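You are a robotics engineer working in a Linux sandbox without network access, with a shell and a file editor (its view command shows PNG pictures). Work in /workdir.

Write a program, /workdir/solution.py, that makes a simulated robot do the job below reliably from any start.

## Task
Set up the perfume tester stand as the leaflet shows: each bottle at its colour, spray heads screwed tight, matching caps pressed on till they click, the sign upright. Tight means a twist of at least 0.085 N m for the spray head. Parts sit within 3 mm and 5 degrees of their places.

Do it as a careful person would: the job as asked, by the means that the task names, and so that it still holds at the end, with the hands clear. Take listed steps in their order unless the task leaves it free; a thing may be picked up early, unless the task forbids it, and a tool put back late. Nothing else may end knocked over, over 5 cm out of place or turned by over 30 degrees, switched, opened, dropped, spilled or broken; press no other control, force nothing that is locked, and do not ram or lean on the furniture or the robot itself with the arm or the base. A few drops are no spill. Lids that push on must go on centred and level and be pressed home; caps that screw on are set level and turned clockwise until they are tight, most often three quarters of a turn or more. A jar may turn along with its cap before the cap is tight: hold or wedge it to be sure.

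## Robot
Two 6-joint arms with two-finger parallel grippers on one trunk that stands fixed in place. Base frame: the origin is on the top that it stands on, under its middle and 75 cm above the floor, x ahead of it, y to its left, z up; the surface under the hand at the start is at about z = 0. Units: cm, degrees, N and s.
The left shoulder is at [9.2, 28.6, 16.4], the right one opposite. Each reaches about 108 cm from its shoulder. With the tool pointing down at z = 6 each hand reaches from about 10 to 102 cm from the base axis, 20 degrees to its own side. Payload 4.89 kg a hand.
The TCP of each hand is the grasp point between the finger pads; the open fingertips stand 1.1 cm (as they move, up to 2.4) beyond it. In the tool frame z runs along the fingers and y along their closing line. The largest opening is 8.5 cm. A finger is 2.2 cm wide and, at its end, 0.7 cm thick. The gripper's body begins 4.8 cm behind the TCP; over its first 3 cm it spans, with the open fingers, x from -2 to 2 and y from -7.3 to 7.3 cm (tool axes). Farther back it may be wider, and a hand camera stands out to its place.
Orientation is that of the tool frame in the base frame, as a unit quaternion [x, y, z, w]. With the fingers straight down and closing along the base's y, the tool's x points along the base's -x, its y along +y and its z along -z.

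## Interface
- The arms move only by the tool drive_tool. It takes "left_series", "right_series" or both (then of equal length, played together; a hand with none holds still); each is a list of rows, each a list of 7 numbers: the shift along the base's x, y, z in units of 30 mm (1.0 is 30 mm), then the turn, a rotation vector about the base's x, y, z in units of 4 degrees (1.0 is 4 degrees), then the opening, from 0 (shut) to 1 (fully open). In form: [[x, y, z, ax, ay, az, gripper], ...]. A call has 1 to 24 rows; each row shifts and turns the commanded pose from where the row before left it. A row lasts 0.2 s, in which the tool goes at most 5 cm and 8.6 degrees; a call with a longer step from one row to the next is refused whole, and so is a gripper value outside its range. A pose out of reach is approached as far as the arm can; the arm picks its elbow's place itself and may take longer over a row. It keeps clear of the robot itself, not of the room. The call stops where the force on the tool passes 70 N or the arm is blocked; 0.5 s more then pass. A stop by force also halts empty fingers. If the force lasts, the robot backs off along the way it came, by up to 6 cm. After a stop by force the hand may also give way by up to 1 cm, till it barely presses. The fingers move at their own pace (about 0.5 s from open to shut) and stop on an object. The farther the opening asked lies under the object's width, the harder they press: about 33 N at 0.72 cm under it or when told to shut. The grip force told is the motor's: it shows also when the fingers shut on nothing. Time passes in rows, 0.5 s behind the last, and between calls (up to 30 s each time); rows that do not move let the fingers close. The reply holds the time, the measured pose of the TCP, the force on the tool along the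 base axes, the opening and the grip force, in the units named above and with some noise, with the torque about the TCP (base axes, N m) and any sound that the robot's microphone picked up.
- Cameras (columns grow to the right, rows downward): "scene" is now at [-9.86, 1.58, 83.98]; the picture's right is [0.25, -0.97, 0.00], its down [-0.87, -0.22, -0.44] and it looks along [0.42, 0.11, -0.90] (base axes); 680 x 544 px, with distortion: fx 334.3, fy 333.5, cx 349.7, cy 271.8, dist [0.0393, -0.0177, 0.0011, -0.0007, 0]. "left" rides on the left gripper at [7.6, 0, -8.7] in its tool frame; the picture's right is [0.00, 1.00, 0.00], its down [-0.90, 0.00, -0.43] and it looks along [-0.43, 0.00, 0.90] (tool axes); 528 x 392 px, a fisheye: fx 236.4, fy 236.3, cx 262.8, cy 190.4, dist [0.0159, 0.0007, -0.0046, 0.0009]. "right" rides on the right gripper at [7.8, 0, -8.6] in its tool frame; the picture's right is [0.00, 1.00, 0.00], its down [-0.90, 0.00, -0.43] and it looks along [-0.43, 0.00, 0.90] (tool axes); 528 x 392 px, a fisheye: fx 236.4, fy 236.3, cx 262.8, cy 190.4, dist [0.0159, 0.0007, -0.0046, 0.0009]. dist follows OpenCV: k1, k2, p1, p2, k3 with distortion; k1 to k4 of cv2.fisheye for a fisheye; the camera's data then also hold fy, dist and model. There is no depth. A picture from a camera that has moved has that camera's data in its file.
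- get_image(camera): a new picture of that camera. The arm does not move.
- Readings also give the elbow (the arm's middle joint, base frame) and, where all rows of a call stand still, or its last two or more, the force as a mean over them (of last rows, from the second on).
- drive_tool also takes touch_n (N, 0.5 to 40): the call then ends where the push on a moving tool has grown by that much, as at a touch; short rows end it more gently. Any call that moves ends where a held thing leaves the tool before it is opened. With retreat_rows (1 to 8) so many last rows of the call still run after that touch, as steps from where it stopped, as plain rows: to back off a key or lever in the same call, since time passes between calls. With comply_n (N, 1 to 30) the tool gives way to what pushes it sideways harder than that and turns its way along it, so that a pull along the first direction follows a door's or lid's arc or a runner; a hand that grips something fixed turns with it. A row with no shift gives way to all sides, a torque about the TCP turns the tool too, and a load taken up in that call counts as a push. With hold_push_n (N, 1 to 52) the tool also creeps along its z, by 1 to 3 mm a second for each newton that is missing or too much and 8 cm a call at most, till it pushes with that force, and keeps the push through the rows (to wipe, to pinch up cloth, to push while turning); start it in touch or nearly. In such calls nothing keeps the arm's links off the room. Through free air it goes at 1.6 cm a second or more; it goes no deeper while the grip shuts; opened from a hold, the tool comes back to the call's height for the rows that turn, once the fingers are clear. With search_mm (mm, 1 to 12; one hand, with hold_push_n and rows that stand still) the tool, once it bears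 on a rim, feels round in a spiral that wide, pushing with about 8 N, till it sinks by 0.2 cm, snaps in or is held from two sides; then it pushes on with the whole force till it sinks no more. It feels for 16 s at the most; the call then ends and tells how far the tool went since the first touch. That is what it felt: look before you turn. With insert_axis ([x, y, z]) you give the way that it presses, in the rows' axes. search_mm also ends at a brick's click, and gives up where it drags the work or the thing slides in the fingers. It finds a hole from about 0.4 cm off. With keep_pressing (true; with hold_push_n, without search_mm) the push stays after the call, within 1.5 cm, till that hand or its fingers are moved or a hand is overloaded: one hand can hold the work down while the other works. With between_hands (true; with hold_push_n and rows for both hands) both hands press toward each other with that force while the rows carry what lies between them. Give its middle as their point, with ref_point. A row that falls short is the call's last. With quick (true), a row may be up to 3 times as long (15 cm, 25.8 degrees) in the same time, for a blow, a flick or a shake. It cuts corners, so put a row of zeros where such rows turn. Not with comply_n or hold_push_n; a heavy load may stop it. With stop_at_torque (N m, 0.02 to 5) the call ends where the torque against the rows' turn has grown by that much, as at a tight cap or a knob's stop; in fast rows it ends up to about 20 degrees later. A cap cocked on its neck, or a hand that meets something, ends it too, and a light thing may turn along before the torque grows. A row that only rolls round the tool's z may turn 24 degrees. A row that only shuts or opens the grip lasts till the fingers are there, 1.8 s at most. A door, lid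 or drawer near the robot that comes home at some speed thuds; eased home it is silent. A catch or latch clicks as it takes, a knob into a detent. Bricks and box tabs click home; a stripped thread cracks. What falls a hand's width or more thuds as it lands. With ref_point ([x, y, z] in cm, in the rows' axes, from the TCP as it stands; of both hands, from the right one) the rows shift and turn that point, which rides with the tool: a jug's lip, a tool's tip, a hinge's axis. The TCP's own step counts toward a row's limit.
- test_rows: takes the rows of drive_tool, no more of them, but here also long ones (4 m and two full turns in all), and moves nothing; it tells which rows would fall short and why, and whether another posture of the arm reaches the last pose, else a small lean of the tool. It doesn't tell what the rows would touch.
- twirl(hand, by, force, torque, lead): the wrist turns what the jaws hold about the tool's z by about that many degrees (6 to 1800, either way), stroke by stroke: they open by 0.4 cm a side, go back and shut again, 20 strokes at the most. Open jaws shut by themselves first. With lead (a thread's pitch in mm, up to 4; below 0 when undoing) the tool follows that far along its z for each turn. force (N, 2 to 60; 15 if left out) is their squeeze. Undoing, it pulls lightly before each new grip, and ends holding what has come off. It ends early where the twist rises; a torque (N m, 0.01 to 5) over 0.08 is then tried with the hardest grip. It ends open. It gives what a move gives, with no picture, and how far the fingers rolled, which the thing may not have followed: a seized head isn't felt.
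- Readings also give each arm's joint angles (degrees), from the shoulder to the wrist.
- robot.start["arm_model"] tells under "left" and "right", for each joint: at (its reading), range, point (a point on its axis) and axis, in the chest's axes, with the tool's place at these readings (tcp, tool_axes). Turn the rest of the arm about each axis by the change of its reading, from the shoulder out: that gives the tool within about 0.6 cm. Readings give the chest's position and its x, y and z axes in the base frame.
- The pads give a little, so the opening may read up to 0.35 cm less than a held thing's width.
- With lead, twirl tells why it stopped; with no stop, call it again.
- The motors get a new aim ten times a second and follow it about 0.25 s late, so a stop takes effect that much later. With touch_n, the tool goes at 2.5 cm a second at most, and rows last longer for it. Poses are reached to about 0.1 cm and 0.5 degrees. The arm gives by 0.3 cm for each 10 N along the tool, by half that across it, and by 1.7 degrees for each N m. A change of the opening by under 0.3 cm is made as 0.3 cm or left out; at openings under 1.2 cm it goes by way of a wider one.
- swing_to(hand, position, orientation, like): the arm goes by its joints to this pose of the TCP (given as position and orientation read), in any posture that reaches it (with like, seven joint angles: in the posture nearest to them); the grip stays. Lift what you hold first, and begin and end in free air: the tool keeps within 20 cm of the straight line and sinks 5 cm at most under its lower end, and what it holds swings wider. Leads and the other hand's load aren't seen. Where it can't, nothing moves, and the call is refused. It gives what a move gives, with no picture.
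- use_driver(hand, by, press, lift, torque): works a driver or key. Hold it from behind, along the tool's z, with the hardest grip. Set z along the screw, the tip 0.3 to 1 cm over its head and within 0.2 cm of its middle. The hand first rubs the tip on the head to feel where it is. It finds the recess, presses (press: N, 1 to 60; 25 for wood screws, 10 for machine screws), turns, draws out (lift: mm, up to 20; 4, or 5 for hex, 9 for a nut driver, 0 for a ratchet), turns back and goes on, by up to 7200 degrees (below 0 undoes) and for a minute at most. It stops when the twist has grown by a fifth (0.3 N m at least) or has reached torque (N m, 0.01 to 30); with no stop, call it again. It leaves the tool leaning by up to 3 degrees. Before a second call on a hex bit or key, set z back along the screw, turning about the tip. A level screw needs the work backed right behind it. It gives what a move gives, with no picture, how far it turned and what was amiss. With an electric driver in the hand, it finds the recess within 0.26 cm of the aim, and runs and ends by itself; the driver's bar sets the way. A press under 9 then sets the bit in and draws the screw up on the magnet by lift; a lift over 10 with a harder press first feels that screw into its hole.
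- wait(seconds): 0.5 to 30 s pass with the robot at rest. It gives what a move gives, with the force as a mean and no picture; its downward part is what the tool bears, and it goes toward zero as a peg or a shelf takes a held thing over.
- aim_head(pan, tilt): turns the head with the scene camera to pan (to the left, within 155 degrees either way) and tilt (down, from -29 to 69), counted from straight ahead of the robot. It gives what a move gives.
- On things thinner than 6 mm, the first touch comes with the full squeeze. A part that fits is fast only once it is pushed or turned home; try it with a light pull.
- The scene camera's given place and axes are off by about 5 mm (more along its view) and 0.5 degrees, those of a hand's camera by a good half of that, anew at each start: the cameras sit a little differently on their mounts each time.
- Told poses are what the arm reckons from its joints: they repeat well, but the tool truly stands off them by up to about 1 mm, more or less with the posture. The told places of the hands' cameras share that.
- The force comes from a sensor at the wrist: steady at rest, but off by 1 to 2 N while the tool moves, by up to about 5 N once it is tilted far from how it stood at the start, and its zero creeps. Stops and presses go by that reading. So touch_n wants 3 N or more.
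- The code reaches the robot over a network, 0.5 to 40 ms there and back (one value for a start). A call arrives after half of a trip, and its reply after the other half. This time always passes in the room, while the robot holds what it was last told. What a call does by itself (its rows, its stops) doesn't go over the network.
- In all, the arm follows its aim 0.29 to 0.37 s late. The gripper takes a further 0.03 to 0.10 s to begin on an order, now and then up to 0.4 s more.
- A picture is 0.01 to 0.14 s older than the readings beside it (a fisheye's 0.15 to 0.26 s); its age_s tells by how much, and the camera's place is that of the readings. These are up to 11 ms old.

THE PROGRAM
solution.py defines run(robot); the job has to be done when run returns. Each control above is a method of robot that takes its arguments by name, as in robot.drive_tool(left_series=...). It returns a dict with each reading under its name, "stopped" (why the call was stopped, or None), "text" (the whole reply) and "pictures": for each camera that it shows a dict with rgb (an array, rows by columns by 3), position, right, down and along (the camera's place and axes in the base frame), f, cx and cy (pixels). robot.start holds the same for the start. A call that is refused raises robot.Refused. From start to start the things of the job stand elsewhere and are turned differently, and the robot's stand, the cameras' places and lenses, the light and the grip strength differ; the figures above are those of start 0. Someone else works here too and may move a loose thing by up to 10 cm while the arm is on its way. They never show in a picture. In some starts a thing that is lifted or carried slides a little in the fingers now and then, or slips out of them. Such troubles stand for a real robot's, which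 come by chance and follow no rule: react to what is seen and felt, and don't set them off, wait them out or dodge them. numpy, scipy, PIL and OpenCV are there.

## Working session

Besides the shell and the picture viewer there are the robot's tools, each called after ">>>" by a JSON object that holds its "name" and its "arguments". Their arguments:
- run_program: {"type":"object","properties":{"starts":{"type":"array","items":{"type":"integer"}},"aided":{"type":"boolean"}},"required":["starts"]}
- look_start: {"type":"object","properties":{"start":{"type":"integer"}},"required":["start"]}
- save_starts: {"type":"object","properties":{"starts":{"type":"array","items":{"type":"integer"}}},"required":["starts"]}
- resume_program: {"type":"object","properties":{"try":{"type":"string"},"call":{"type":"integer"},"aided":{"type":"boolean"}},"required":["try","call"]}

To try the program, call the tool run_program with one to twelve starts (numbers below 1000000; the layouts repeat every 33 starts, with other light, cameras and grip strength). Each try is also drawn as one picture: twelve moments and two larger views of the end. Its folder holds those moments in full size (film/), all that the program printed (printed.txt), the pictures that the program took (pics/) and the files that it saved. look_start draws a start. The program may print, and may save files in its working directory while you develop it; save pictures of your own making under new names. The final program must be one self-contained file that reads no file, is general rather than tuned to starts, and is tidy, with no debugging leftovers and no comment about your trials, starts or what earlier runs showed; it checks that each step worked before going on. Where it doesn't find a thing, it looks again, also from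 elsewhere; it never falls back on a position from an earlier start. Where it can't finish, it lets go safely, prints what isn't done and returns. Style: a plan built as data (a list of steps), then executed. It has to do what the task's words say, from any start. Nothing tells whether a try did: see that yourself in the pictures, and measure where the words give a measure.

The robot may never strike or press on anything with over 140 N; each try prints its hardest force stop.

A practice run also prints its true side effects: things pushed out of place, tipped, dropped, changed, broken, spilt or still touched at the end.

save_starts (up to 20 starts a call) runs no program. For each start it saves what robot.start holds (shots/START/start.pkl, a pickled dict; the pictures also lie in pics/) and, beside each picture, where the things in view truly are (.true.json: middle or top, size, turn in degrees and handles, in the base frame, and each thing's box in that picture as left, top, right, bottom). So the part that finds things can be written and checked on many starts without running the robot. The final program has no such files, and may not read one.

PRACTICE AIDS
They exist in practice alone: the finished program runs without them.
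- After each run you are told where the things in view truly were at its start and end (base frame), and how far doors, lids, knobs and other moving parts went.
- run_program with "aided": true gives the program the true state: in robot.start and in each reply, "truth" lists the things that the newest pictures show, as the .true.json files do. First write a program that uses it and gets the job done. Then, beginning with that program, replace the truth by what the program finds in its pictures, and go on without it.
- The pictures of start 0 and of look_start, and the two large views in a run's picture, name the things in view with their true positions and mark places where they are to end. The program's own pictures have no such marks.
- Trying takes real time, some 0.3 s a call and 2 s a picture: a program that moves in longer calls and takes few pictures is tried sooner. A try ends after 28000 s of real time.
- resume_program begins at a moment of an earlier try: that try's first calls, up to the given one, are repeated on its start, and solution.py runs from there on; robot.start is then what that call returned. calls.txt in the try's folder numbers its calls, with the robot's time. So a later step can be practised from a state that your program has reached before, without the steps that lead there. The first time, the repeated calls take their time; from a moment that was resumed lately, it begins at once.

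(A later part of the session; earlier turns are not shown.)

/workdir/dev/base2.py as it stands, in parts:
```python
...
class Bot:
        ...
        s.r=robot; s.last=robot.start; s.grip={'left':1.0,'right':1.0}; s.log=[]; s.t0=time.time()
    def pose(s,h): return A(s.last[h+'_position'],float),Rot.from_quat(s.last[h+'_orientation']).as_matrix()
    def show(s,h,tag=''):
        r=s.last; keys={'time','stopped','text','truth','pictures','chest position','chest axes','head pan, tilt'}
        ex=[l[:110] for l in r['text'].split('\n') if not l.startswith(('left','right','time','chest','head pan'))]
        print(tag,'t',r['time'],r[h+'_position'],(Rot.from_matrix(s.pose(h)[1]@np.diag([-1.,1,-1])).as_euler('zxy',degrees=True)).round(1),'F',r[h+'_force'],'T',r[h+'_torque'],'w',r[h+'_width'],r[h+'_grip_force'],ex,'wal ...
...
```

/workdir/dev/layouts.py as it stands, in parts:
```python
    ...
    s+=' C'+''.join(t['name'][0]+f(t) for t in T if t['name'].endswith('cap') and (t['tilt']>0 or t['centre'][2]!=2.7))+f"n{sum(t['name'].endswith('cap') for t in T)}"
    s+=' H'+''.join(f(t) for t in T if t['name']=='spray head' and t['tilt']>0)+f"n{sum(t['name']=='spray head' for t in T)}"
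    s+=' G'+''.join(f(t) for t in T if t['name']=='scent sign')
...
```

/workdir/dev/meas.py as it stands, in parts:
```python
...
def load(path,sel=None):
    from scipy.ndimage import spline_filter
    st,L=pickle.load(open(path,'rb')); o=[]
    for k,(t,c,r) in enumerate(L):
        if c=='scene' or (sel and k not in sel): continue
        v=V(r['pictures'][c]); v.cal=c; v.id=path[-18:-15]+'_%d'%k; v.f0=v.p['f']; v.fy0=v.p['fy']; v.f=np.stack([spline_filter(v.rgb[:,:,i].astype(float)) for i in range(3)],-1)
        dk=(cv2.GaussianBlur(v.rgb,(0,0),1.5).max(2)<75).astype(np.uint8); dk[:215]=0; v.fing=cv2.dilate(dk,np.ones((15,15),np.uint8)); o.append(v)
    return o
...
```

View /workdir/view/b.png

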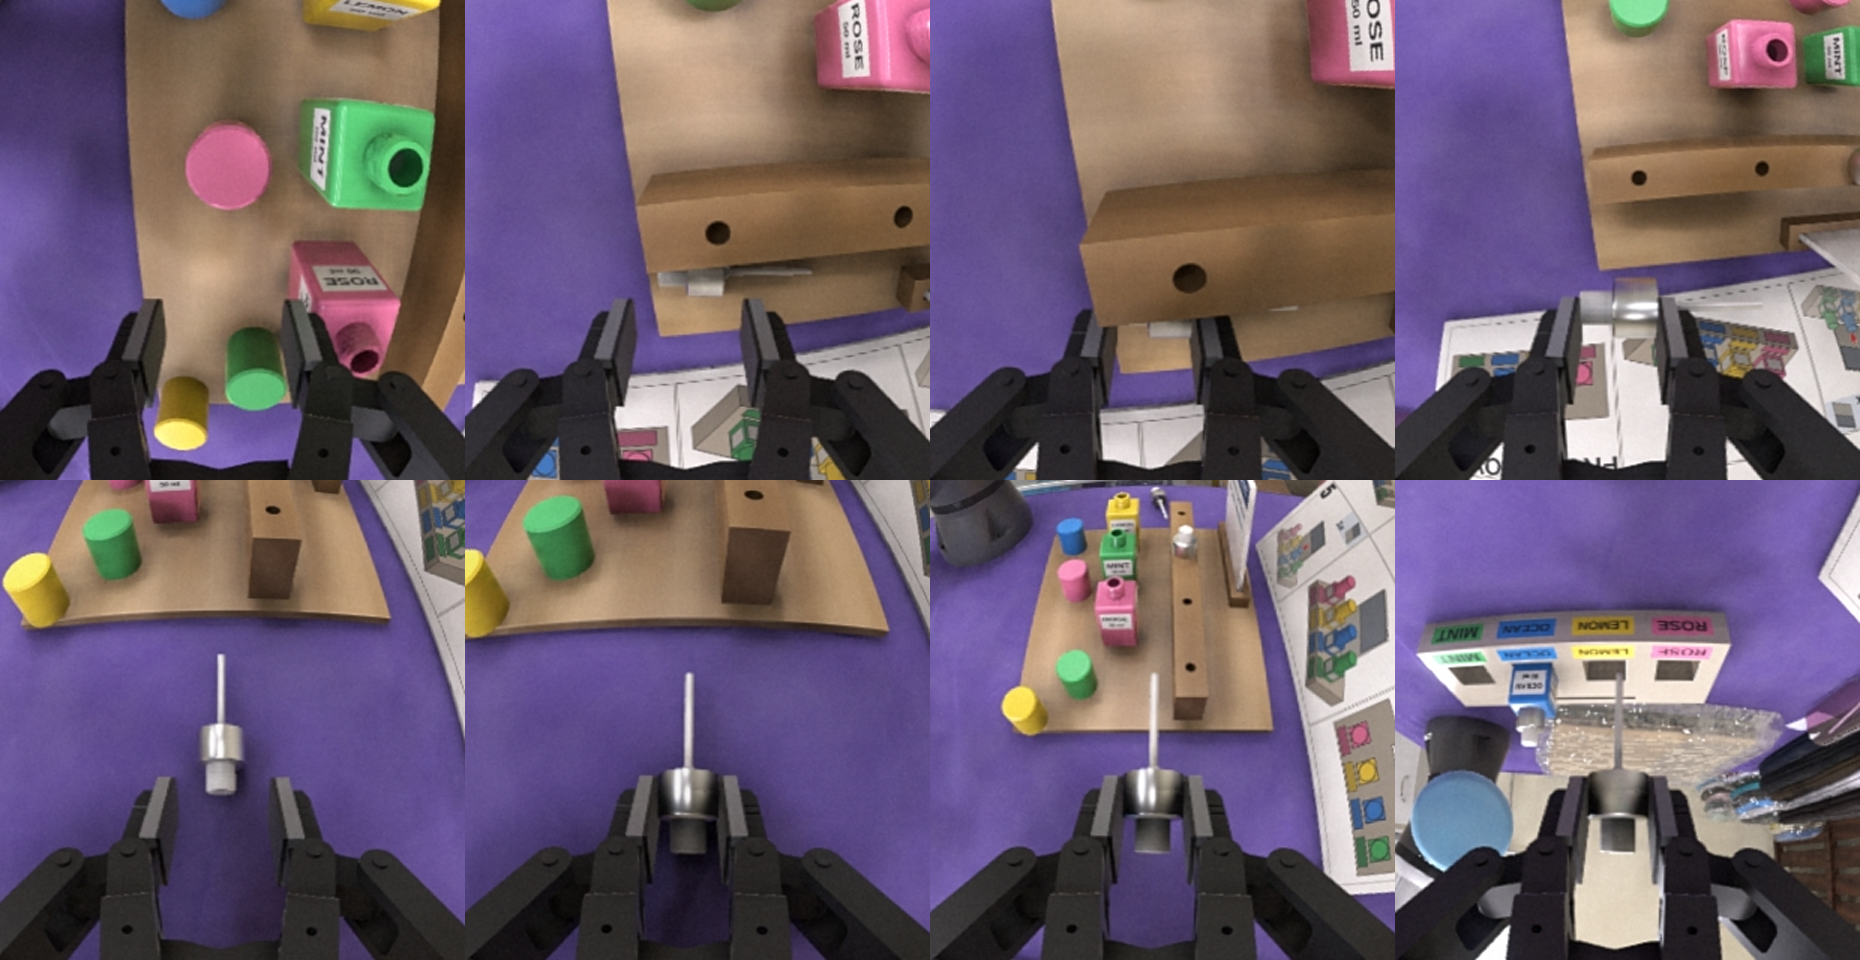

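```bash
mkdir -p /workdir/src; cd /workdir/src; cat > p1_geometry.py <<'E'
"""Sets up the perfume tester stand: bottles, spray heads, caps and sign, in the leaflet's order.

The hand cameras find every thing by fitting its outline to the pictures.  A small planner picks
grasps and routes that keep clear of all that was seen; parts that lie awkwardly are first moved
or stood up.  Lengths are in cm, angles in degrees, and poses are 4 x 4 matrices in the base frame.
"""
from dataclasses import dataclass
from functools import lru_cache
from itertools import product

import cv2
import numpy as np
from scipy import ndimage
from scipy.spatial.transform import Rotation

X, Y, Z = np.eye(3)


class Setback(Exception):
    """A move or a check went wrong; the step can be tried again after a new look."""


# ---------------------------------------------------------------------------------- poses

def unit(vectors):
    return vectors / (np.linalg.norm(vectors, axis=-1, keepdims=True) + 1e-12)


def shift(*offset):
    pose = np.eye(4)
    pose[:3, 3] = np.ravel(offset)
    return pose


def turn(axis, degrees):
    pose = np.eye(4)
    pose[:3, :3] = Rotation.from_rotvec(unit(np.asarray(axis, float)) * degrees, degrees=True).as_matrix()
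    return pose


def turn_about(point, axis, degrees):
    return shift(point) @ turn(axis, degrees) @ shift(-np.asarray(point))


def turn_onto(source, target):
    """The shortest turn that takes one direction onto another."""
    axis = np.cross(source, target)
    return turn(axis if np.linalg.norm(axis) > 1e-9 else X, angle_between(source, target))


def inverse(pose):
    return np.linalg.inv(pose)


def to_world(pose, points):
    return points @ np.swapaxes(pose[..., :3, :3], -1, -2) + (pose[..., None, :3, 3] if pose.ndim > 2 else pose[:3, 3])


def to_local(pose, points):
    return (points - pose[:3, 3]) @ pose[:3, :3]


def angle_between(a, b):
    return np.degrees(np.arccos(np.clip((unit(a) * unit(b)).sum(-1), -1, 1)))


def turn_between(a, b):
    """The rotation vector, in the base frame, that takes pose a to pose b."""
    return Rotation.from_matrix(b[..., :3, :3] @ np.swapaxes(a[..., :3, :3], -1, -2)).as_rotvec(degrees=True)


def tilt(pose):
    return angle_between(pose[..., :3, 2], Z)


def heading(vector):
    return np.degrees(np.arctan2(vector[1], vector[0]))


def pointing_down(position, yaw=0.0):
    """A tool pose with the fingers down; at yaw 0 the camera is on the side of the robot."""
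    return shift(position) @ turn(Z, yaw) @ turn(Y, 180)


E
cat > p2_shapes.py <<'E'
# ---------------------------------------------------------------------------------- shapes

COLOURS = ("pink", "yellow", "blue", "green")
BOTTLE_WIDTH, BOTTLE_SHOULDER, BOTTLE_HEIGHT = 3.6, 6.23, 7.6
CAP_WIDTH, CAP_HEIGHT = 3.27, 3.8
COLLAR_WIDTH, COLLAR_FOOT, COLLAR_TOP, HEAD_HEIGHT = 2.36, 4.57, 6.23, 7.6
SIGN_WIDTH, SIGN_THICKNESS, SIGN_HEIGHT = 12.0, 0.5, 15.0
STAND_TOP, POCKET_FLOOR, SLOT_FLOOR = 3.6, 1.2, 1.6
POCKET_PITCH, POCKET_ROW, LABEL_ROW, SLOT_ROW = 6.4, -1.2, -4.5, 4.4
BOARD_TOP, RACK_ROW, RACK_TOP, RACK_PITCH = 0.8, 4.3, 5.8, 7.2
HOLDER_ROW, HOLDER_MIDDLE, HOLDER_TOP = 10.5, 7.0, 2.6
LEAFLET_WIDTH, LEAFLET_HEIGHT, LEAFLET_LEAN = 42.0, 28.0, 20.0


class Shape:
    """Solids to keep clear of and edge samples to find in pictures, in a thing's own frame.

    An edge sample has a point, a tangent, the normals of its two faces, a radius of rounding, the
    direction that leaves its paint, and the name of that paint ("own" is the thing's colour).
    """

    def __init__(self):
        self.solids, self._samples = [], []

    def edge(self, points, tangent, faces, outward, paint, radius=0.0):
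        vectors = [np.broadcast_to(np.asarray(v, float), points.shape) for v in (points, tangent, *faces, outward)]
        self._samples.append((*vectors, np.full(len(points), radius), np.full(len(points), paint, object)))

    def line(self, a, b, faces, outward, paint, radius=0.0, spacing=0.45):
        count = int(np.clip(np.linalg.norm(b - a) / spacing, 1, 16))
        steps = (np.arange(count) + 0.5) / count
        self.edge(a + (b - a) * (0.04 + 0.92 * steps)[:, None], unit(b - a), faces, outward, paint, radius)

    def ring(self, centre, radius, paint, up=Z, rounding=0.0, flat=False):
        angles = np.linspace(0, 2 * np.pi, int(np.clip(16 * radius, 4, 24)), endpoint=False)
        radial = np.outer(np.cos(angles), X) + np.outer(np.sin(angles), Y)
        faces, outward = ((up, up), radial) if flat else ((up, radial), up + radial)
        self.edge(centre + radial * (radius - rounding) - up * rounding, np.cross(Z, radial), faces, outward, paint, rounding)

    def patch(self, centre, u, v, paint):
        normal = unit(np.cross(u, v))
        for side, along in ((u, v), (-u, v), (v, u), (-v, u)):
            self.line(centre + side - along, centre + side + along, (normal, normal), unit(side), paint)

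    def box(self, low, high, paint, rounding=0.0):
        centre, half = np.add(high, low) / 2, np.subtract(high, low) / 2
        self.solids.append((False, centre, half))
        for k, a, b in product(range(3), (1, -1), (1, -1)):
            along, first, second = np.roll(np.eye(3), -k, axis=0) * [[1], [a], [b]]
            middle, reach = centre + (first + second) * (half - rounding), along * (half - rounding)
            self.line(middle - reach, middle + reach, (first, second), first + second, paint, rounding)

    def cylinder(self, low, high, radius, paint, ends=(-1, 1), rounding=0.0):
        self.solids.append((True, Z * (low + high) / 2, np.array([radius, radius, (high - low) / 2])))
        for side in (1, -1):
            self.line(Z * low, Z * high, (0 * Z, 0 * Z), 0 * Z, paint, side * radius, spacing=0.3)
        for end in ends:
            self.ring(Z * (high if end > 0 else low), radius, paint, Z * end, rounding if end > 0 else 0.0)

    def finished(self):
        (self.points, self.tangents, self.first, self.second, self.outward,
         self.radii, self.paints) = (np.concatenate(column) for column in zip(*self._samples))
        corners = np.array([c + s * h for _, c, h in self.solids for s in (1, -1)])
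        self.centre = (corners.max(0) + corners.min(0)) / 2
        self.reach = np.linalg.norm(corners.max(0) - self.centre)
        return self

    def distance(self, points):
        """Signed distance from points of the own frame to the solids."""
        nearest = np.inf
        for is_round, centre, half in self.solids:
            x, y, z = np.moveaxis(np.abs(points - centre), -1, 0)
            gaps = (np.hypot(x, y) - half[0], z - half[2]) if is_round else (x - half[0], y - half[1], z - half[2])
            outside = np.sqrt(sum(np.maximum(gap, 0) ** 2 for gap in gaps))
            nearest = np.minimum(nearest, outside + np.minimum(np.maximum.reduce(gaps), 0))
        return nearest

    def hides(self, points, eye, grow):
        """Which points have one of the solids, grown by so much, between them and the eye."""
        length = np.linalg.norm(eye - points, axis=1)
        way = (eye - points) / length[:, None] + 1e-9
        hidden = np.zeros(len(points), bool)
        for is_round, centre, half in self.solids:
            start, half = points - centre, half + grow
            a, b = (-half - start) / way, (half - start) / way
            enter, leave = np.minimum(a, b).max(1), np.maximum(a, b).min(1)
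            if is_round:
                square, mixed = (way[:, :2] ** 2).sum(1), (start[:, :2] * way[:, :2]).sum(1)
                root = np.sqrt(np.maximum(mixed ** 2 - square * ((start[:, :2] ** 2).sum(1) - half[0] ** 2), 0))
                enter, leave = np.maximum(enter, (-mixed - root) / square), np.minimum(leave, (root - mixed) / square)
            hidden |= (leave > enter) & (leave > 0.15) & (enter < length)
        return hidden


def pocket_x(colour):
    return (COLOURS.index(colour) - 1.5) * POCKET_PITCH


def bottle_shape():
    shape, half = Shape(), BOTTLE_WIDTH / 2
    shape.box((-half, -half, 0), (half, half, BOTTLE_SHOULDER), "own", rounding=0.32)
    shape.cylinder(BOTTLE_SHOULDER, BOTTLE_HEIGHT, 0.88, "own", ends=(1,), rounding=0.05)
    shape.ring(Z * BOTTLE_HEIGHT, 0.57, "dark", flat=True)
    for face in (X, -X, Y, -Y):
        shape.patch(face * half + Z * 4.25, np.cross(Z, face) * 1.41, Z * 1.13, "label")
    return shape.finished()


def cap_shape():
    shape = Shape()
    shape.cylinder(0, CAP_HEIGHT, CAP_WIDTH / 2, "own", rounding=0.19)
    return shape.finished()


def head_shape():
    shape = Shape()
    shape.cylinder(0, COLLAR_FOOT, 0.16, "grey", ends=(-1,))
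    shape.cylinder(COLLAR_FOOT, COLLAR_TOP, COLLAR_WIDTH / 2, "chrome")
    shape.cylinder(COLLAR_TOP, HEAD_HEIGHT, 0.69, "grey", ends=(1,), rounding=0.07)
    return shape.finished()


def sign_shape():
    shape, half = Shape(), np.array([SIGN_WIDTH, SIGN_THICKNESS, 0]) / 2
    shape.box(-half, half + Z * SIGN_HEIGHT, "grey")
    for face in (Y, -Y):
        shape.patch(face * half + Z * 13.53, np.cross(Z, face) * 5.77, Z * 1.25, "dark")
    return shape.finished()


def stand_shape():
    shape = Shape()
    shape.box((-13.5, -5.8, 0), (13.5, 5.8, STAND_TOP), "grey")
    for colour in COLOURS:
        shape.patch(np.array([pocket_x(colour), POCKET_ROW, STAND_TOP]), X * 1.87, Y * 1.87, "dark")
        shape.patch(np.array([pocket_x(colour), LABEL_ROW, STAND_TOP]), X * 2.49, Y * 0.89, colour)
    shape.patch(np.array([0, SLOT_ROW, STAND_TOP]), X * 6.05, Y * 0.29, "dark")
    return shape.finished()


def board_shape():
    shape = Shape()
    shape.box((-12.5, -14.5, 0), (12.5, 14.5, BOARD_TOP), "wood")
    shape.box((RACK_ROW - 1.3, -13.5, BOARD_TOP), (RACK_ROW + 1.3, 13.5, RACK_TOP), "wood")
    shape.box((HOLDER_ROW - 1.1, HOLDER_MIDDLE - 7, BOARD_TOP), (HOLDER_ROW + 1.1, HOLDER_MIDDLE + 7, HOLDER_TOP), "wood")
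    for k in range(4):
        shape.ring(np.array([RACK_ROW, (k - 1.5) * RACK_PITCH, RACK_TOP]), 0.41, "dark", flat=True)
    return shape.finished()


def leaflet_shape():
    shape = Shape()
    shape.box((0, -LEAFLET_WIDTH / 2, 0), (0.4, LEAFLET_WIDTH / 2, LEAFLET_HEIGHT), "grey")
    return shape.finished()


def mast_shape():
    shape = Shape()
    shape.cylinder(0, 90, 6.0, "dark")
    return shape.finished()


SHAPES = {"bottle": bottle_shape(), "cap": cap_shape(), "head": head_shape(), "sign": sign_shape(),
          "stand": stand_shape(), "board": board_shape(), "leaflet": leaflet_shape(), "mast": mast_shape()}


@dataclass(eq=False)
class Thing:
    """Something in the room.  Its frame has z along its axis and the origin in the middle of its foot."""
    kind: str
    pose: np.ndarray
    colour: str = None

    @property
    def shape(self):
        return SHAPES[self.kind]

    @property
    def centre(self):
        return to_world(self.pose, self.shape.centre)

    def at(self, pose):
        return Thing(self.kind, pose, self.colour)

    def distance(self, points):
        return self.shape.distance(to_local(self.pose, points))

    def hides(self, points, eye, grow=-0.04):
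        return self.shape.hides(to_local(self.pose, points), to_local(self.pose, eye), grow)

    def __str__(self):
        name = "spray head" if self.kind == "head" else self.kind
        return f"{self.colour} {name}" if self.colour else name


@lru_cache
def hull_points(kind):
    """Points on the surface of a part, to keep it clear of other things while it is carried."""
    points = []
    for is_round, centre, half in SHAPES[kind].solids:
        axes = [np.linspace(-1, 1, int(np.ceil(2 * h / 1.3)) + 1) for h in half]
        if is_round:
            grid = [(np.cos(a), np.sin(a), z) for a in np.arange(8) * np.pi / 4 for z in axes[2]]
        else:
            grid = [p for p in product(*axes) if np.abs(p).max() == 1]
        points.append(centre + half * np.array(grid))
    return np.concatenate(points)


E
cat > p5_arm.py <<'E'
# ---------------------------------------------------------------------------------- arm model

FULL_OPENING = 8.5


def fingertip(width):
    """How far beyond the TCP the fingertips stand at this opening; they travel on an arc."""
    return np.sqrt(5.75 ** 2 - (width / 2 - 0.57) ** 2) - 3.3


def between(a, b, count):
    return [np.add(a, np.subtract(b, a) * step) for step in np.linspace(0, 1, count)]


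@lru_cache
def gripper_balls(width):
    """Rows of (x, y, z, radius) in the tool frame that cover the gripper and its camera."""
    half, tip = width / 2, fingertip(width)
    swing = np.arctan2(tip + 3.3, half - 0.57) - np.radians(49.9)
    crank = (3.06 + 3.15 * np.cos(swing) + 0.4 * np.sin(swing), -8.35 + 3.15 * np.sin(swing) - 0.4 * np.cos(swing))
    finger = [(x, half + y, tip - z, 0) for x, y, z in product((-1.1, -0.37, 0.37, 1.1), (0, 0.75), (0, 0.7, 1.6, 2.6, 3.7))]
    finger += [(x, half + 1.0, tip - z, 0.36) for x, z in product((-0.4, 0.4), (0.9, 1.8, 2.7, 3.6))]
    for x in (-0.8, 0.8):
        finger += between((x, half + 0.75, tip - 4.35, 0.6), (x, half + 1.7, tip - 4.5, 0.6), 2)
        finger += between((x, half + 2.5, tip - 4.8, 0.7), (x, *crank, 0.8), 5)
        finger += between((1.85 * x, 1.32, -7.6, 0.55), (1.85 * x, 0.75 * half + 0.9, tip - 5.9, 0.55), 4)
    finger += [(0, 2.7, -8.2, 1.6), (0, 1.0, -6.3, 1.6), (-4.8, 1.0, -9.0, 1.1), (-4.8, 1.0, -11.0, 1.1),
               (7.3, 0.7, -9.7, 1.3), (8.4, 0.7, -9.0, 1.2), (8.8, 0.7, -10.2, 1.3), (5.2, 0.4, -11.4, 0.8)]
    body = [(2.9 * np.cos(a), 2.9 * np.sin(a), -11.0, 1.0) for a in np.arange(12) * np.pi / 6]
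    body += [(0, 0, -z, 3.95) for z in (13.5, 16, 18.5, 21)]
    return np.vstack([finger, np.multiply(finger, (1, -1, 1, 1)), body])


def balls_along(a, b, radius, count):
    """Balls along the line from a to b, for many such lines at once."""
    centres = a[:, None] + (b - a)[:, None] * np.linspace(0, 1, count)[:, None]
    return np.concatenate([centres, np.full((len(a), count, 1), radius)], axis=2)


def gap_to_rod(balls, a, b, radius):
    """The smallest gap between each set of balls and its rod from a to b."""
    offsets, rod = balls[..., :3] - a[:, None], (b - a)[:, None]
    along = np.clip((offsets * rod).sum(-1) / (rod ** 2).sum(-1), 0, 1)
    return (np.linalg.norm(offsets - along[..., None] * rod, axis=-1) - balls[..., 3]).min(1) - radius


class Arm:
    """Closed-form kinematics of one arm, elbow up, for many tool poses at once."""

    def __init__(self, name, start):
        model = start["arm_model"][name]
        base, shoulder, _, elbow, wrist, fork, flange = np.array(model["point"])
        across, roll = np.array(model["axis"])[[1, 5]]
        self.side = 1 if name == "left" else -1
        self.base = base + start["chest position"]
        self.limits = np.delete(np.array(model["range"]), 2, axis=0)
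        self.upper, self.fore = (np.linalg.norm(np.cross(link, across)) for link in (elbow - shoulder, wrist - elbow))
        self.offset, self.link = abs((fork - base) @ across), abs((flange - fork) @ roll)
        self.tool = np.linalg.norm(np.cross(model["tcp"] - fork, roll))

    def solve(self, poses):
        """Joint angles (NaN out of reach), and the directions and points that lay the arm out."""
        tool_x, tool_z = poses[:, :3, 0], poses[:, :3, 2]
        wrist = poses[:, :3, 3] - self.tool * tool_z - self.base
        with np.errstate(invalid="ignore"):
            bearing = np.arctan2(wrist[:, 1], wrist[:, 0]) + self.side * np.arcsin(self.offset / np.hypot(*wrist[:, :2].T))
            ahead = np.outer(np.cos(bearing), X) + np.outer(np.sin(bearing), Y)
            across = np.cross(Z, ahead)
            link = unit(np.cross(tool_z, across))
            fork = wrist - self.link * link
            out, up = (fork * ahead).sum(1), fork[:, 2]
            bend = np.arccos((out ** 2 + up ** 2 - self.upper ** 2 - self.fore ** 2) / (2 * self.upper * self.fore))
        lean = np.arctan2(out, up) - np.arctan2(self.fore * np.sin(bend), self.upper + self.fore * np.cos(bend))
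        joints = np.degrees(np.stack([
            -self.side * bearing, lean, bend, lean + bend + np.arctan2(link[:, 2], (link * ahead).sum(1)),
            np.pi / 2 + self.side * np.arcsin(np.clip((tool_z * across).sum(1), -1, 1)),
            self.side * np.arctan2((np.cross(link, tool_x) * tool_z).sum(1), -(link * tool_x).sum(1))], axis=1))
        elbow = self.upper * (ahead * np.sin(lean)[:, None] + np.outer(np.cos(lean), Z))
        return joints, -self.side * across, self.base + elbow, self.base + fork, self.base + wrist

    def joints(self, poses):
        return self.solve(poses)[0]

    def body(self, poses, width):
        """Balls that cover gripper and arm at each pose, and whether the arm can take that pose."""
        joints, inward, elbow, fork, wrist = self.solve(poses)
        base, local = np.broadcast_to(self.base, elbow.shape), gripper_balls(round(width, 1))
        gripper = np.concatenate([to_world(poses, local[:, :3]), np.broadcast_to(local[:, 3:], (len(poses), len(local), 1))], axis=2)
        knuckle, shoulder = fork - self.offset * inward, base + 13.8 * inward
        wrists = np.concatenate([balls_along(knuckle - inward, fork, 4.5, 5), balls_along(fork, wrist, 4.5, 4),
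                                 balls_along(wrist, wrist - 2 * poses[:, :3, 2], 4.5, 2)], axis=1)
        rods = [(base - 14 * Z, base + 2 * Z, 6.5, 4), (base + 4 * inward, base + 15.8 * inward, 6.2, 4),
                (shoulder, elbow + 13.8 * inward, 5.2, 10), (elbow + 2 * inward, elbow + 14 * inward, 6.0, 4),
                (elbow, knuckle, 4.3, 10)]
        bulk = gripper[:, local[:, 3] > 0.65]
        gaps = [gap_to_rod(np.concatenate([bulk, wrists], axis=1), *rod[:3]) for rod in rods[:3]]
        gaps += [gap_to_rod(bulk, *rods[4][:3]), gap_to_rod(bulk, knuckle, fork, 4.3)]
        usable = ((joints > self.limits[:, 0] + 4) & (joints < self.limits[:, 1] - 3)).all(1)
        usable &= (joints[:, 2] > 12) & (np.abs(joints[:, 4] - 90) < 68) & (np.min(gaps, axis=0) > SELF_GAP)
        return np.concatenate([gripper, wrists] + [balls_along(*rod) for rod in rods], axis=1), usable


E
cd ..; cat > dev/t_self.py <<'E'
import pickle
src=''.join(open(f'/workdir/src/{f}.py').read() for f in ['p1_geometry','p2_shapes','p5_arm'])
src=src.replace("        usable = ((joints >","        self.gaps=np.array(gaps).T\n        usable = ((joints >")
SELF_GAP=0
exec(src)
st,L,T=pickle.load(open('/workdir/runs/006_start0/log.pkl','rb'))
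st=pickle.load(open('/workdir/shots/0/start.pkl','rb'))
np.set_printoptions(precision=1,suppress=True,linewidth=200)
for h in ('left','right'):
    a=Arm(h,st); print(a.base,a.upper,a.fore,a.offset,a.link,a.tool)
    for r,c,q in L[16:20:3]:
        P=np.eye(4);P[:3,:3]=Rotation.from_quat(r[h+'_orientation']).as_matrix();P[:3,3]=r[h+'_position']; print(a.joints(P[None]),r[h+'_joint angles'])
a=Arm('left',st); P=np.array([shift(p) for p,Q,t in T]); P[:,:3,:3]=[Q for p,Q,t in T]
_,u=a.body(P,4.25); ok=np.array(['every' in t[2] for t in T]); g=a.gaps; J=a.joints(P)
for k in np.argsort(np.nan_to_num(g.min(1),nan=-99)):
    if -2<g[k].min()<5 or (not ok[k] and g[k].min()>0): print(ok[k],g[k],J[k],T[k][2][38:100])
E
python3 dev/t_self.py
```

```text
[ 6.  42.  16.4] 42.50590537644589 39.19732778646853 13.398166000000002 10.004983999999997 24.207327858326824
[[ 56.3  37.6  84.8  82.8 113.3 -25.5]] [56.3, 37.6, 0.0, 84.8, 82.9, 113.3, -25.5]
[[ 23.4  -5.2 138.1 154.6  49.5 -58.5]] [23.4, -5.2, 0.0, 138.1, 154.7, 49.5, -58.4]
[  6.  -42.   16.4] 42.497900095564134 39.18988513914974 13.397889999999999 9.997826000000005 24.195271968887244
[[-28.  -24.6 110.   85.5  90.1 -28.1]] [-28.1, -24.6, 0.0, 110.1, 85.5, 90.1, -28.1]
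[[-28.  -24.6 110.   85.5  90.1 -28.1]] [-28.1, -24.6, 0.0, 110.1, 85.5, 90.1, -28.1]
False [ 5.8 -2.  -1.   9.2  2.3] [-45.5 -33.5 152.8  91.2  79.2 -20.4]  2: the arm would meet the robot's body; short by 4.8 cm and 0
False [ 0.5 -1.9  0.5  8.3  2.2] [-26.7 -76.9 161.6 113.3  99.6 -14.1]  2: the arm would meet the robot's body; short by 3.0 cm and 0
False [ 1.5 -1.8 -0.3  8.8  2.3] [-30.5 -51.  160.2 109.3  90.   24.3]  2: the arm would meet the robot's body; short by 3.4 cm and 0
False [-1.2 -1.6  0.7  9.   2.3] [  5.3 -69.3 164.1 108.6  83.8 -41.9]  2: the arm would meet the robot's body; short by 4.8 cm and 0
False [ 1.1 -1.6  0.5  8.8  2.3] [  0.8 -66.9 152.1  85.2  90.  -43.5]  2: the arm would meet the robot's body; short by 2.6 cm and 0
False [ 3.6 -1.3  0.3  8.8  2.3] [ -3.6 -52.1 157.1 105.   90.  -21.2]  2: the arm would meet the robot's body; short by 3.2 cm and 0
False [ 2.1 -1.3 -0.3  8.8  2.3] [-48.3 -63.2 153.4  90.2  90.  -71.4]  2: the arm would meet the robot's body; short by 3.7 cm and 0
False [ 3.1 -1.2  0.1  8.8  2.3] [-40.2 -50.2 157.9 107.7  90.   19.7]  2: the arm would meet the robot's body; short by 3.4 cm and 0
False [-1.2  0.3  1.  10.   2.3] [-65.2 -69.1 164.1  96.8  60.   30.8]  2: the arm would meet the robot's body; short by 10.9 cm and 
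False [-1.  -1.1 -0.   8.8  2.3] [ -55.9  -68.5  163.8   95.3   90.  -101.5]  2: the arm would meet the robot's body; short by 9.2 cm and 0
False [-0.1 -0.8  0.3  8.8  2.3] [ -53.6  -61.6  162.4  100.8   90.  -148.1]  2: the arm would meet the robot's body; short by 5.1 cm and 0
False [-0.7  1.5  1.4  9.8  2.3] [-57.8 -46.8 163.5 134.4  65.4  51.6]  2: the arm would meet the robot's body; short by 9.4 cm and 0
False [-0.3  1.6  1.6  8.1  2.2] [-24.1 -36.5 163.2 130.9 104.4 -95. ]  2: the arm would meet the robot's body; short by 3.1 cm and 0
False [ 5.6 -0.3  0.7  8.8  2.3] [-28.9 -58.9 154.1  95.2  90.   79.4]  2: the arm would meet the robot's body; short by 2.7 cm and 0
False [3.  0.5 1.5 9.3 2.3] [-56.4 -47.7 158.1 100.2  78.9  50.8]  2: the arm would meet the robot's body; short by 7.3 cm and 0
False [3.2 0.5 2.7 8.8 2.3] [ -3.2 -59.8 150.   90.2  90.  -33.4]  2: the arm would meet the robot's body; short by 0.4 cm and 0
False [0.6 2.7 2.6 8.8 2.3] [ -22.8  -44.8  161.8  116.9   90.  -129.1]  2: the arm would meet the robot's body; short by 2.3 cm and 0
False [5.8 0.8 2.4 9.  2.3] [-63.7 -30.  138.2  63.5  85.   -5.4]  2: the arm would meet the robot's body; short by 7.9 cm and 0
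True [11.5  1.2  3.3  9.9  2.3] [ -71.2  -33.8  144.1   74.    61.4 -149.6] 
False [7.3 1.5 2.5 8.8 2.3] [-11.7 -46.9 141.6  79.8  88.5  74.9]  2: the arm would meet the robot's body; short by 0.5 cm and 0
True [2.8 4.8 4.9 1.7 1.7] [ 39.6 -51.4 158.2 121.6 133.  -32.3] 
False [5.  1.9 2.9 8.8 2.3] [-21.  -50.9 155.1 104.2  90.  -92.8]  2: the arm would meet the robot's body; short by 0.6 cm and 0
False [2.  3.4 3.3 9.1 2.3] [  2.5 -16.6 160.6 156.5  81.7  51.4]  2: the arm would meet the robot's body; short by 1.0 cm and 0
True [12.7 13.8 12.6  5.1  2. ] [ 16.3  -2.5 145.4 144.  135.   95.9] 
True [5.9 7.3 6.9 4.9 2. ] [ 16.3 -14.4 155.  139.3 135.   99.9] 
True [3.6 5.  4.8 5.4 2. ] [  8.6 -15.1 158.3 153.8 134.   92. ] 
True [6.  6.2 9.7 6.  2. ] [ 37.6 -24.7 146.7 100.2 130.4   5.6] 
True [12.5 13.3 16.5  2.4  2.1] [ 31.9 -17.7 136.3  95.4 129.7 -60.7] 
True [11.1 10.5 12.4  6.4  2.1] [ -3.7 -11.5 140.2 101.1 127.   26.4] 
True [19.1 19.1 21.8  6.7  2.1] [ 19.6   2.3 126.4  94.2 121.  125.1] 
True [18.9 19.  21.6  6.9  2.1] [ 67.1   0.6 124.5  90.1 120.2 111.4] 
True [5.7 7.1 6.7 6.9 2.1] [ 65.7 -13.7 155.3 145.4 119.8 123.4] 
True [14.5 14.3 16.7  7.   2.1] [ 36.1  -4.1 133.8  94.2 119.8 150.7] 
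True [4.5 6.5 6.2 7.2 2.1] [ 38.5 -38.3 156.1 124.4 119.3  61.5] 
True [12.5 13.8 12.6  7.2  2.1] [ 31.8 -10.4 145.4 143.4 118.9  13.2] 
True [16.  16.4 18.7  6.6  2.2] [ 52.8 -13.6 133.3 103.1 115.4 -17.4] 
True [ 8.2  8.2 11.7  7.5  2.2] [ -15.4  -25.8  145.7  102.6  114.9 -116.2] 
True [ 9.3 11.1 10.2  5.4  2.2] [ -0.2 -24.6 149.4 142.4 114.7 -60.6] 
True [21.5 21.1 20.3  7.6  2.2] [ 31.5  -2.4 130.1 108.4 113.4 126.4] 
True [18.2 17.1 18.2  7.8  2.2] [ 49.8  -4.6 131.4 104.9 111.   15.6] 
True [9.7 8.3 9.9 7.3 2.2] [ -7.2  -9.9 138.8  87.9 110.4 -22.2] 
True [15.5 14.  14.9  8.   2.2] [ -7.9 -16.  131.4  91.2 108.3  18.6] 
True [7.1 8.8 8.2 7.4 2.2] [ 13.8 -25.4 152.8 127.4 105.  -61.8] 
True [12.2 11.8 14.   8.1  2.2] [  -7.2  -34.4  142.7  108.6  105.  -116.4] 
True [3.4 5.3 5.  8.1 2.2] [-29.6 -33.2 158.  126.7 104.9  53.7] 
True [6.2 8.  7.5 7.4 2.2] [ 10.7 -28.4 154.  128.  104.8 -49.2] 
True [12.  13.2 12.   7.9  2.2] [ 20.7  -2.9 146.3 146.  104.8 -75.1] 
True [12.9 11.6 12.8  8.1  2.2] [ -3.8 -27.7 139.  106.3 104.2   3.9] 
True [23.7 23.1 24.6  8.2  2.2] [ 11.1  -0.7 117.5  90.1 104.   75.7] 
True [14.5 13.1 14.5  8.2  2.2] [ -5.3  -6.6 135.9 102.5 104.   -5. ] 
True [14.6 15.9 14.3  8.2  2.2] [ -3.7  -6.  142.3 130.6 103.9  41.9] 
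True [8.3 6.6 8.6 8.2 2.2] [-21.3 -23.  140.   90.1 103.7  82.9] 
True [3.9 4.1 6.4 7.8 2.2] [ 12.  -55.3 150.3 101.6 103.5 -39. ] 
True [2.6 4.6 4.4 8.2 2.2] [  2.9 -35.5 159.  132.2 102.2  73.2] 
True [4.9 3.7 4.9 8.3 2.2] [ 21.6 -33.9 155.6 110.7 100.2 112.6] 
True [12.4  9.4 10.4  8.3  2.2] [-16.8 -29.5 140.   99.2  99.8  30.6] 
True [14.6 12.6 13.7  8.4  2.2] [-17.2 -14.3 140.3 114.4  99.6   0.4] 
True [12.  11.1 12.6  8.4  2.2] [-22.3 -28.1 137.2  97.1  99.2 -16.1] 
True [13.2 11.1 12.3  8.4  2.2] [ 16.6 -22.7 142.5 107.8  98.9  88.5] 
True [22.5 21.3 20.3  8.4  2.2] [ 46.1  -7.5 130.  110.2  98.7 -61.6] 
True [13.6 11.9 13.   8.4  2.2] [-19.1 -28.3 133.7  92.6  98.  -88. ] 
True [17.8 15.7 16.7  8.4  2.2] [-11.5 -13.6 124.8  82.2  97.9 -27.1] 
True [22.5 19.5 19.9  8.5  2.2] [ 39.4   2.2 114.7  72.3  96.8 145.2] 
False [2.4 4.3 4.1 8.5 2.3] [-19.3 -35.  159.4 137.9  96.6 -39.2]  2: the arm would meet the robot's body; short by 0.4 cm and 0
True [18.  16.7 18.1  8.5  2.3] [-27.3  -8.6 124.4  86.3  96.3  61.7] 
True [8.3 5.8 6.8 8.5 2.3] [ 30.7 -40.5 138.9  84.4  95.7 -42.8] 
True [ 9.8  9.8 10.5  8.6  2.3] [ 17.1 -16.1 149.  118.5  94.2  85.7] 
True [14.4 13.7 15.4  8.6  2.3] [ -9.  -18.9 136.4 103.1  94.1 -34.1] 
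True [9.2 6.9 8.3 8.6 2.3] [ 22.3 -35.7 141.7  91.3  93.5  37.8] 
True [22.7 21.1 22.1  8.7  2.3] [ 46.2  16.2 120.6  91.8  92.1  97.7] 
True [7.8 4.3 5.8 8.7 2.3] [ -34.1  -24.1  144.4   90.4   91.2 -129.9] 
True [7.4 6.5 7.5 8.8 2.3] [ 34.7 -42.8 151.8 124.   90.5   6.5] 
True [18.7 14.4 15.8  9.8  2.3] [-29.4 -23.2 135.2  95.8  64.4  21.5] 
True [13.8  7.6  8.9  9.6  2.3] [  0.9 -29.7 139.7  87.2  70.   20.3] 
True [15.6 10.2 11.2  9.4  2.3] [ -8.8  -8.9 131.6  79.8  74.8  20.5] 
True [16.6 11.6 12.6  9.4  2.3] [-34.4 -20.4 131.3  84.4  75.5  33.2] 
True [15.9 12.1 13.7  9.4  2.3] [-29.2  -6.3 128.7  79.1  76.4 -59. ] 
True [17.9 14.2 15.1  9.3  2.3] [ 27.7  -6.2 133.4  99.7  77.6 -13.8] 
True [8.5 8.6 9.6 9.3 2.3] [-36.5 -30.9 150.5 128.5  77.9   9.8] 
True [21.4 17.8 18.9  9.3  2.3] [-21.6  -9.5 122.7  85.3  78.6  42.1] 
True [19.4 16.4 16.9  9.2  2.3] [-14.8  -2.5 122.6  76.1  79.2   0.3] 
True [22.7 20.2 20.   9.2  2.3] [ 36.1  10.9 122.   88.9  79.6 -18.6] 
True [6.8 2.7 3.8 9.2 2.3] [ 19.  -65.  152.3  98.2  79.6  45.1] 
True [13.9  9.3 10.3  9.2  2.3] [-20.  -19.9 135.9  87.5  80.4  34.8] 
True [20.6 19.1 20.   9.2  2.3] [  9.4  -6.1 124.1  89.2  80.9 -42.7] 
True [7.8 9.5 8.9 9.1 2.3] [-39.5 -25.2 151.7 139.7  82.8  18.1] 
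True [4.2 5.6 6.1 9.1 2.3] [ -14.9  -66.6  156.2  118.7   82.6 -107.1] 
True [9.6 7.8 8.9 9.  2.3] [-31.3 -22.9 149.1 112.1  84.9 -76.9] 
True [8.1 4.1 5.2 8.9 2.3] [ 17.8 -62.5 150.2 102.3  86.7 -82.3] 
True [14.3  9.6 10.6  8.9  2.3] [  2.7  -5.1 131.   80.9  88.  -83.4] 
True [14.7 16.3 14.6  8.8  2.3] [ 19.9 -17.3 141.7 124.4  90.  106.9] 
True [ 8.8 10.3  9.6  8.8  2.3] [ 25.1 -16.4 150.6 134.2  90.  -30.5] 
True [12.4  8.7  9.7  8.8  2.3] [  0.2 -40.  144.3 104.3  90.  -89.4] 
True [15.1 13.7 14.8  8.8  2.3] [ 19.9 -32.3 138.4 106.2  90.  -62.2] 
True [12.1  9.7 11.1  8.8  2.3] [-21.  -42.4 140.6  98.2  90.   39.7] 
True [10.9  8.5  9.7  8.8  2.3] [ 21.3 -36.7 143.2 106.5  90.  -15.7] 
True [7.  4.5 6.3 8.8 2.3] [ 26.8 -38.4 152.4 114.   90.  -32.1] 
True [10.6 12.2 11.2  8.8  2.3] [  3.4 -16.5 147.8 131.4  90.  -90. ] 
True [19.5 19.7 18.4  8.8  2.3] [ 31.8 -21.4 134.2 112.8  90.  133.1] 
True [7.1 3.7 5.1 8.8 2.3] [ -36.3  -55.4  145.5   90.1   90.  -133.4] 
True [13.2 13.6 13.5  8.8  2.3] [ 19.6 -25.3 143.6 118.4  90.  -69.8] 
True [7.7 4.3 5.3 8.8 2.3] [-18.6 -46.3 151.3 105.   90.  -78.7] 
True [10.8  7.1  8.1  8.8  2.3] [-12.6 -46.9 141.8  94.9  90.   80.7] 
True [8.7 3.6 4.6 8.8 2.3] [  3.5 -53.5 145.5  92.   90.   87.4] 
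True [6.5 5.5 6.6 8.8 2.3] [-24.8 -28.8 153.5 124.7  90.  -12.1] 
True [5.5 5.3 6.8 8.8 2.3] [-29.6 -33.5 154.8 121.3  90.   36.8] 
True [12.  13.5 12.3  8.8  2.3] [ 13.8 -13.8 145.9 132.1  90.   40.9] 
True [5.8 3.  4.3 8.8 2.3] [ -13.7  -49.1  154.   104.9   90.  -117.5] 
True [20.3 19.4 18.7  8.8  2.3] [ 29.4  -6.6 133.5 111.9  89.2 -57.5] 
True [12.6 13.9 12.7  8.8  2.3] [-32.3  -9.6 145.2 135.6  90.   71.6] 
True [12.1  9.7 10.7  8.8  2.3] [  8.  -38.6 139.8 101.2  90.   -7.8] 
True [11.5 10.2 11.8  8.8  2.3] [ -9.8 -29.2 145.7 116.5  90.  -34.6] 
True [ 8.5 10.   9.3  8.8  2.3] [-12.2 -15.1 151.1 135.9  90.  -38.7] 
True [7.9 9.5 8.9 8.8 2.3] [ -5.6 -19.6 151.7 132.2  90.  -46.8] 
True [8.3 2.7 3.8 8.8 2.3] [ 10.  -46.5 150.3 103.8  90.   16.1] 
True [7.6 3.8 4.7 8.8 2.3] [-31.5 -58.  143.8  85.7  90.    6.2] 
True [5.4 5.6 6.8 8.8 2.3] [ -2.  -39.8 154.8 115.   90.  -61.1] 
True [9.9 8.1 9.2 8.8 2.3] [-24.  -40.5 146.2 105.7  90.  -64.3] 
True [18.  15.2 16.3  8.8  2.3] [ 12.3 -23.8 136.4 112.5  90.   19.8] 
True [5.9 3.5 4.5 8.8 2.3] [  1.4 -46.4 153.9 107.5  90.   82.6] 
True [5.6 6.  7.  8.8 2.3] [  6.5 -38.  154.5 116.5  90.  111.3] 
True [16.1 16.6 15.7  8.8  2.3] [ 11.9 -17.3 139.5 122.2  90.  -41.2] 
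True [11.3 12.9 11.8  8.8  2.3] [-19.5 -19.5 146.8 127.3  90.   45.7] 
True [8.  9.5 9.2 8.8 2.3] [ -39.1  -29.2  151.3  122.1   90.  -107.8] 
True [7.1 3.3 4.4 8.8 2.3] [ -3.5 -40.4 152.3 111.9  90.   15.5] 
True [8.5 8.4 9.5 8.8 2.3] [-27.5 -25.1 150.7 125.6  90.   28.8] 
True [7.2 4.3 5.8 8.8 2.3] [-32.5 -43.3 152.  108.7  90.   38.8] 
True [4.5 6.4 6.1 8.8 2.3] [ -21.9  -31.7  156.3  124.6   90.  -112.7] 
True [8.5 9.7 9.6 8.8 2.3] [ 15.7 -29.6 150.6 121.   90.   67.7] 
True [12.4 12.5 12.6  8.8  2.3] [-17.6 -16.6 145.2 128.7  90.  -15.8] 
True [19.4 18.3 18.3  8.8  2.3] [ 11.6 -20.1 134.3 114.2  90.   38.2] 
True [ 9.  10.3  9.6  8.8  2.3] [ 30.5 -11.7 150.5 138.8  90.    2.9] 
True [13.3 10.3 11.3  8.8  2.3] [-15.  -28.5 143.4 114.9  90.    9.5] 
True [9.3 4.5 5.8 8.8 2.3] [-15.9 -43.6 148.9 105.3  90.   26.8] 
```

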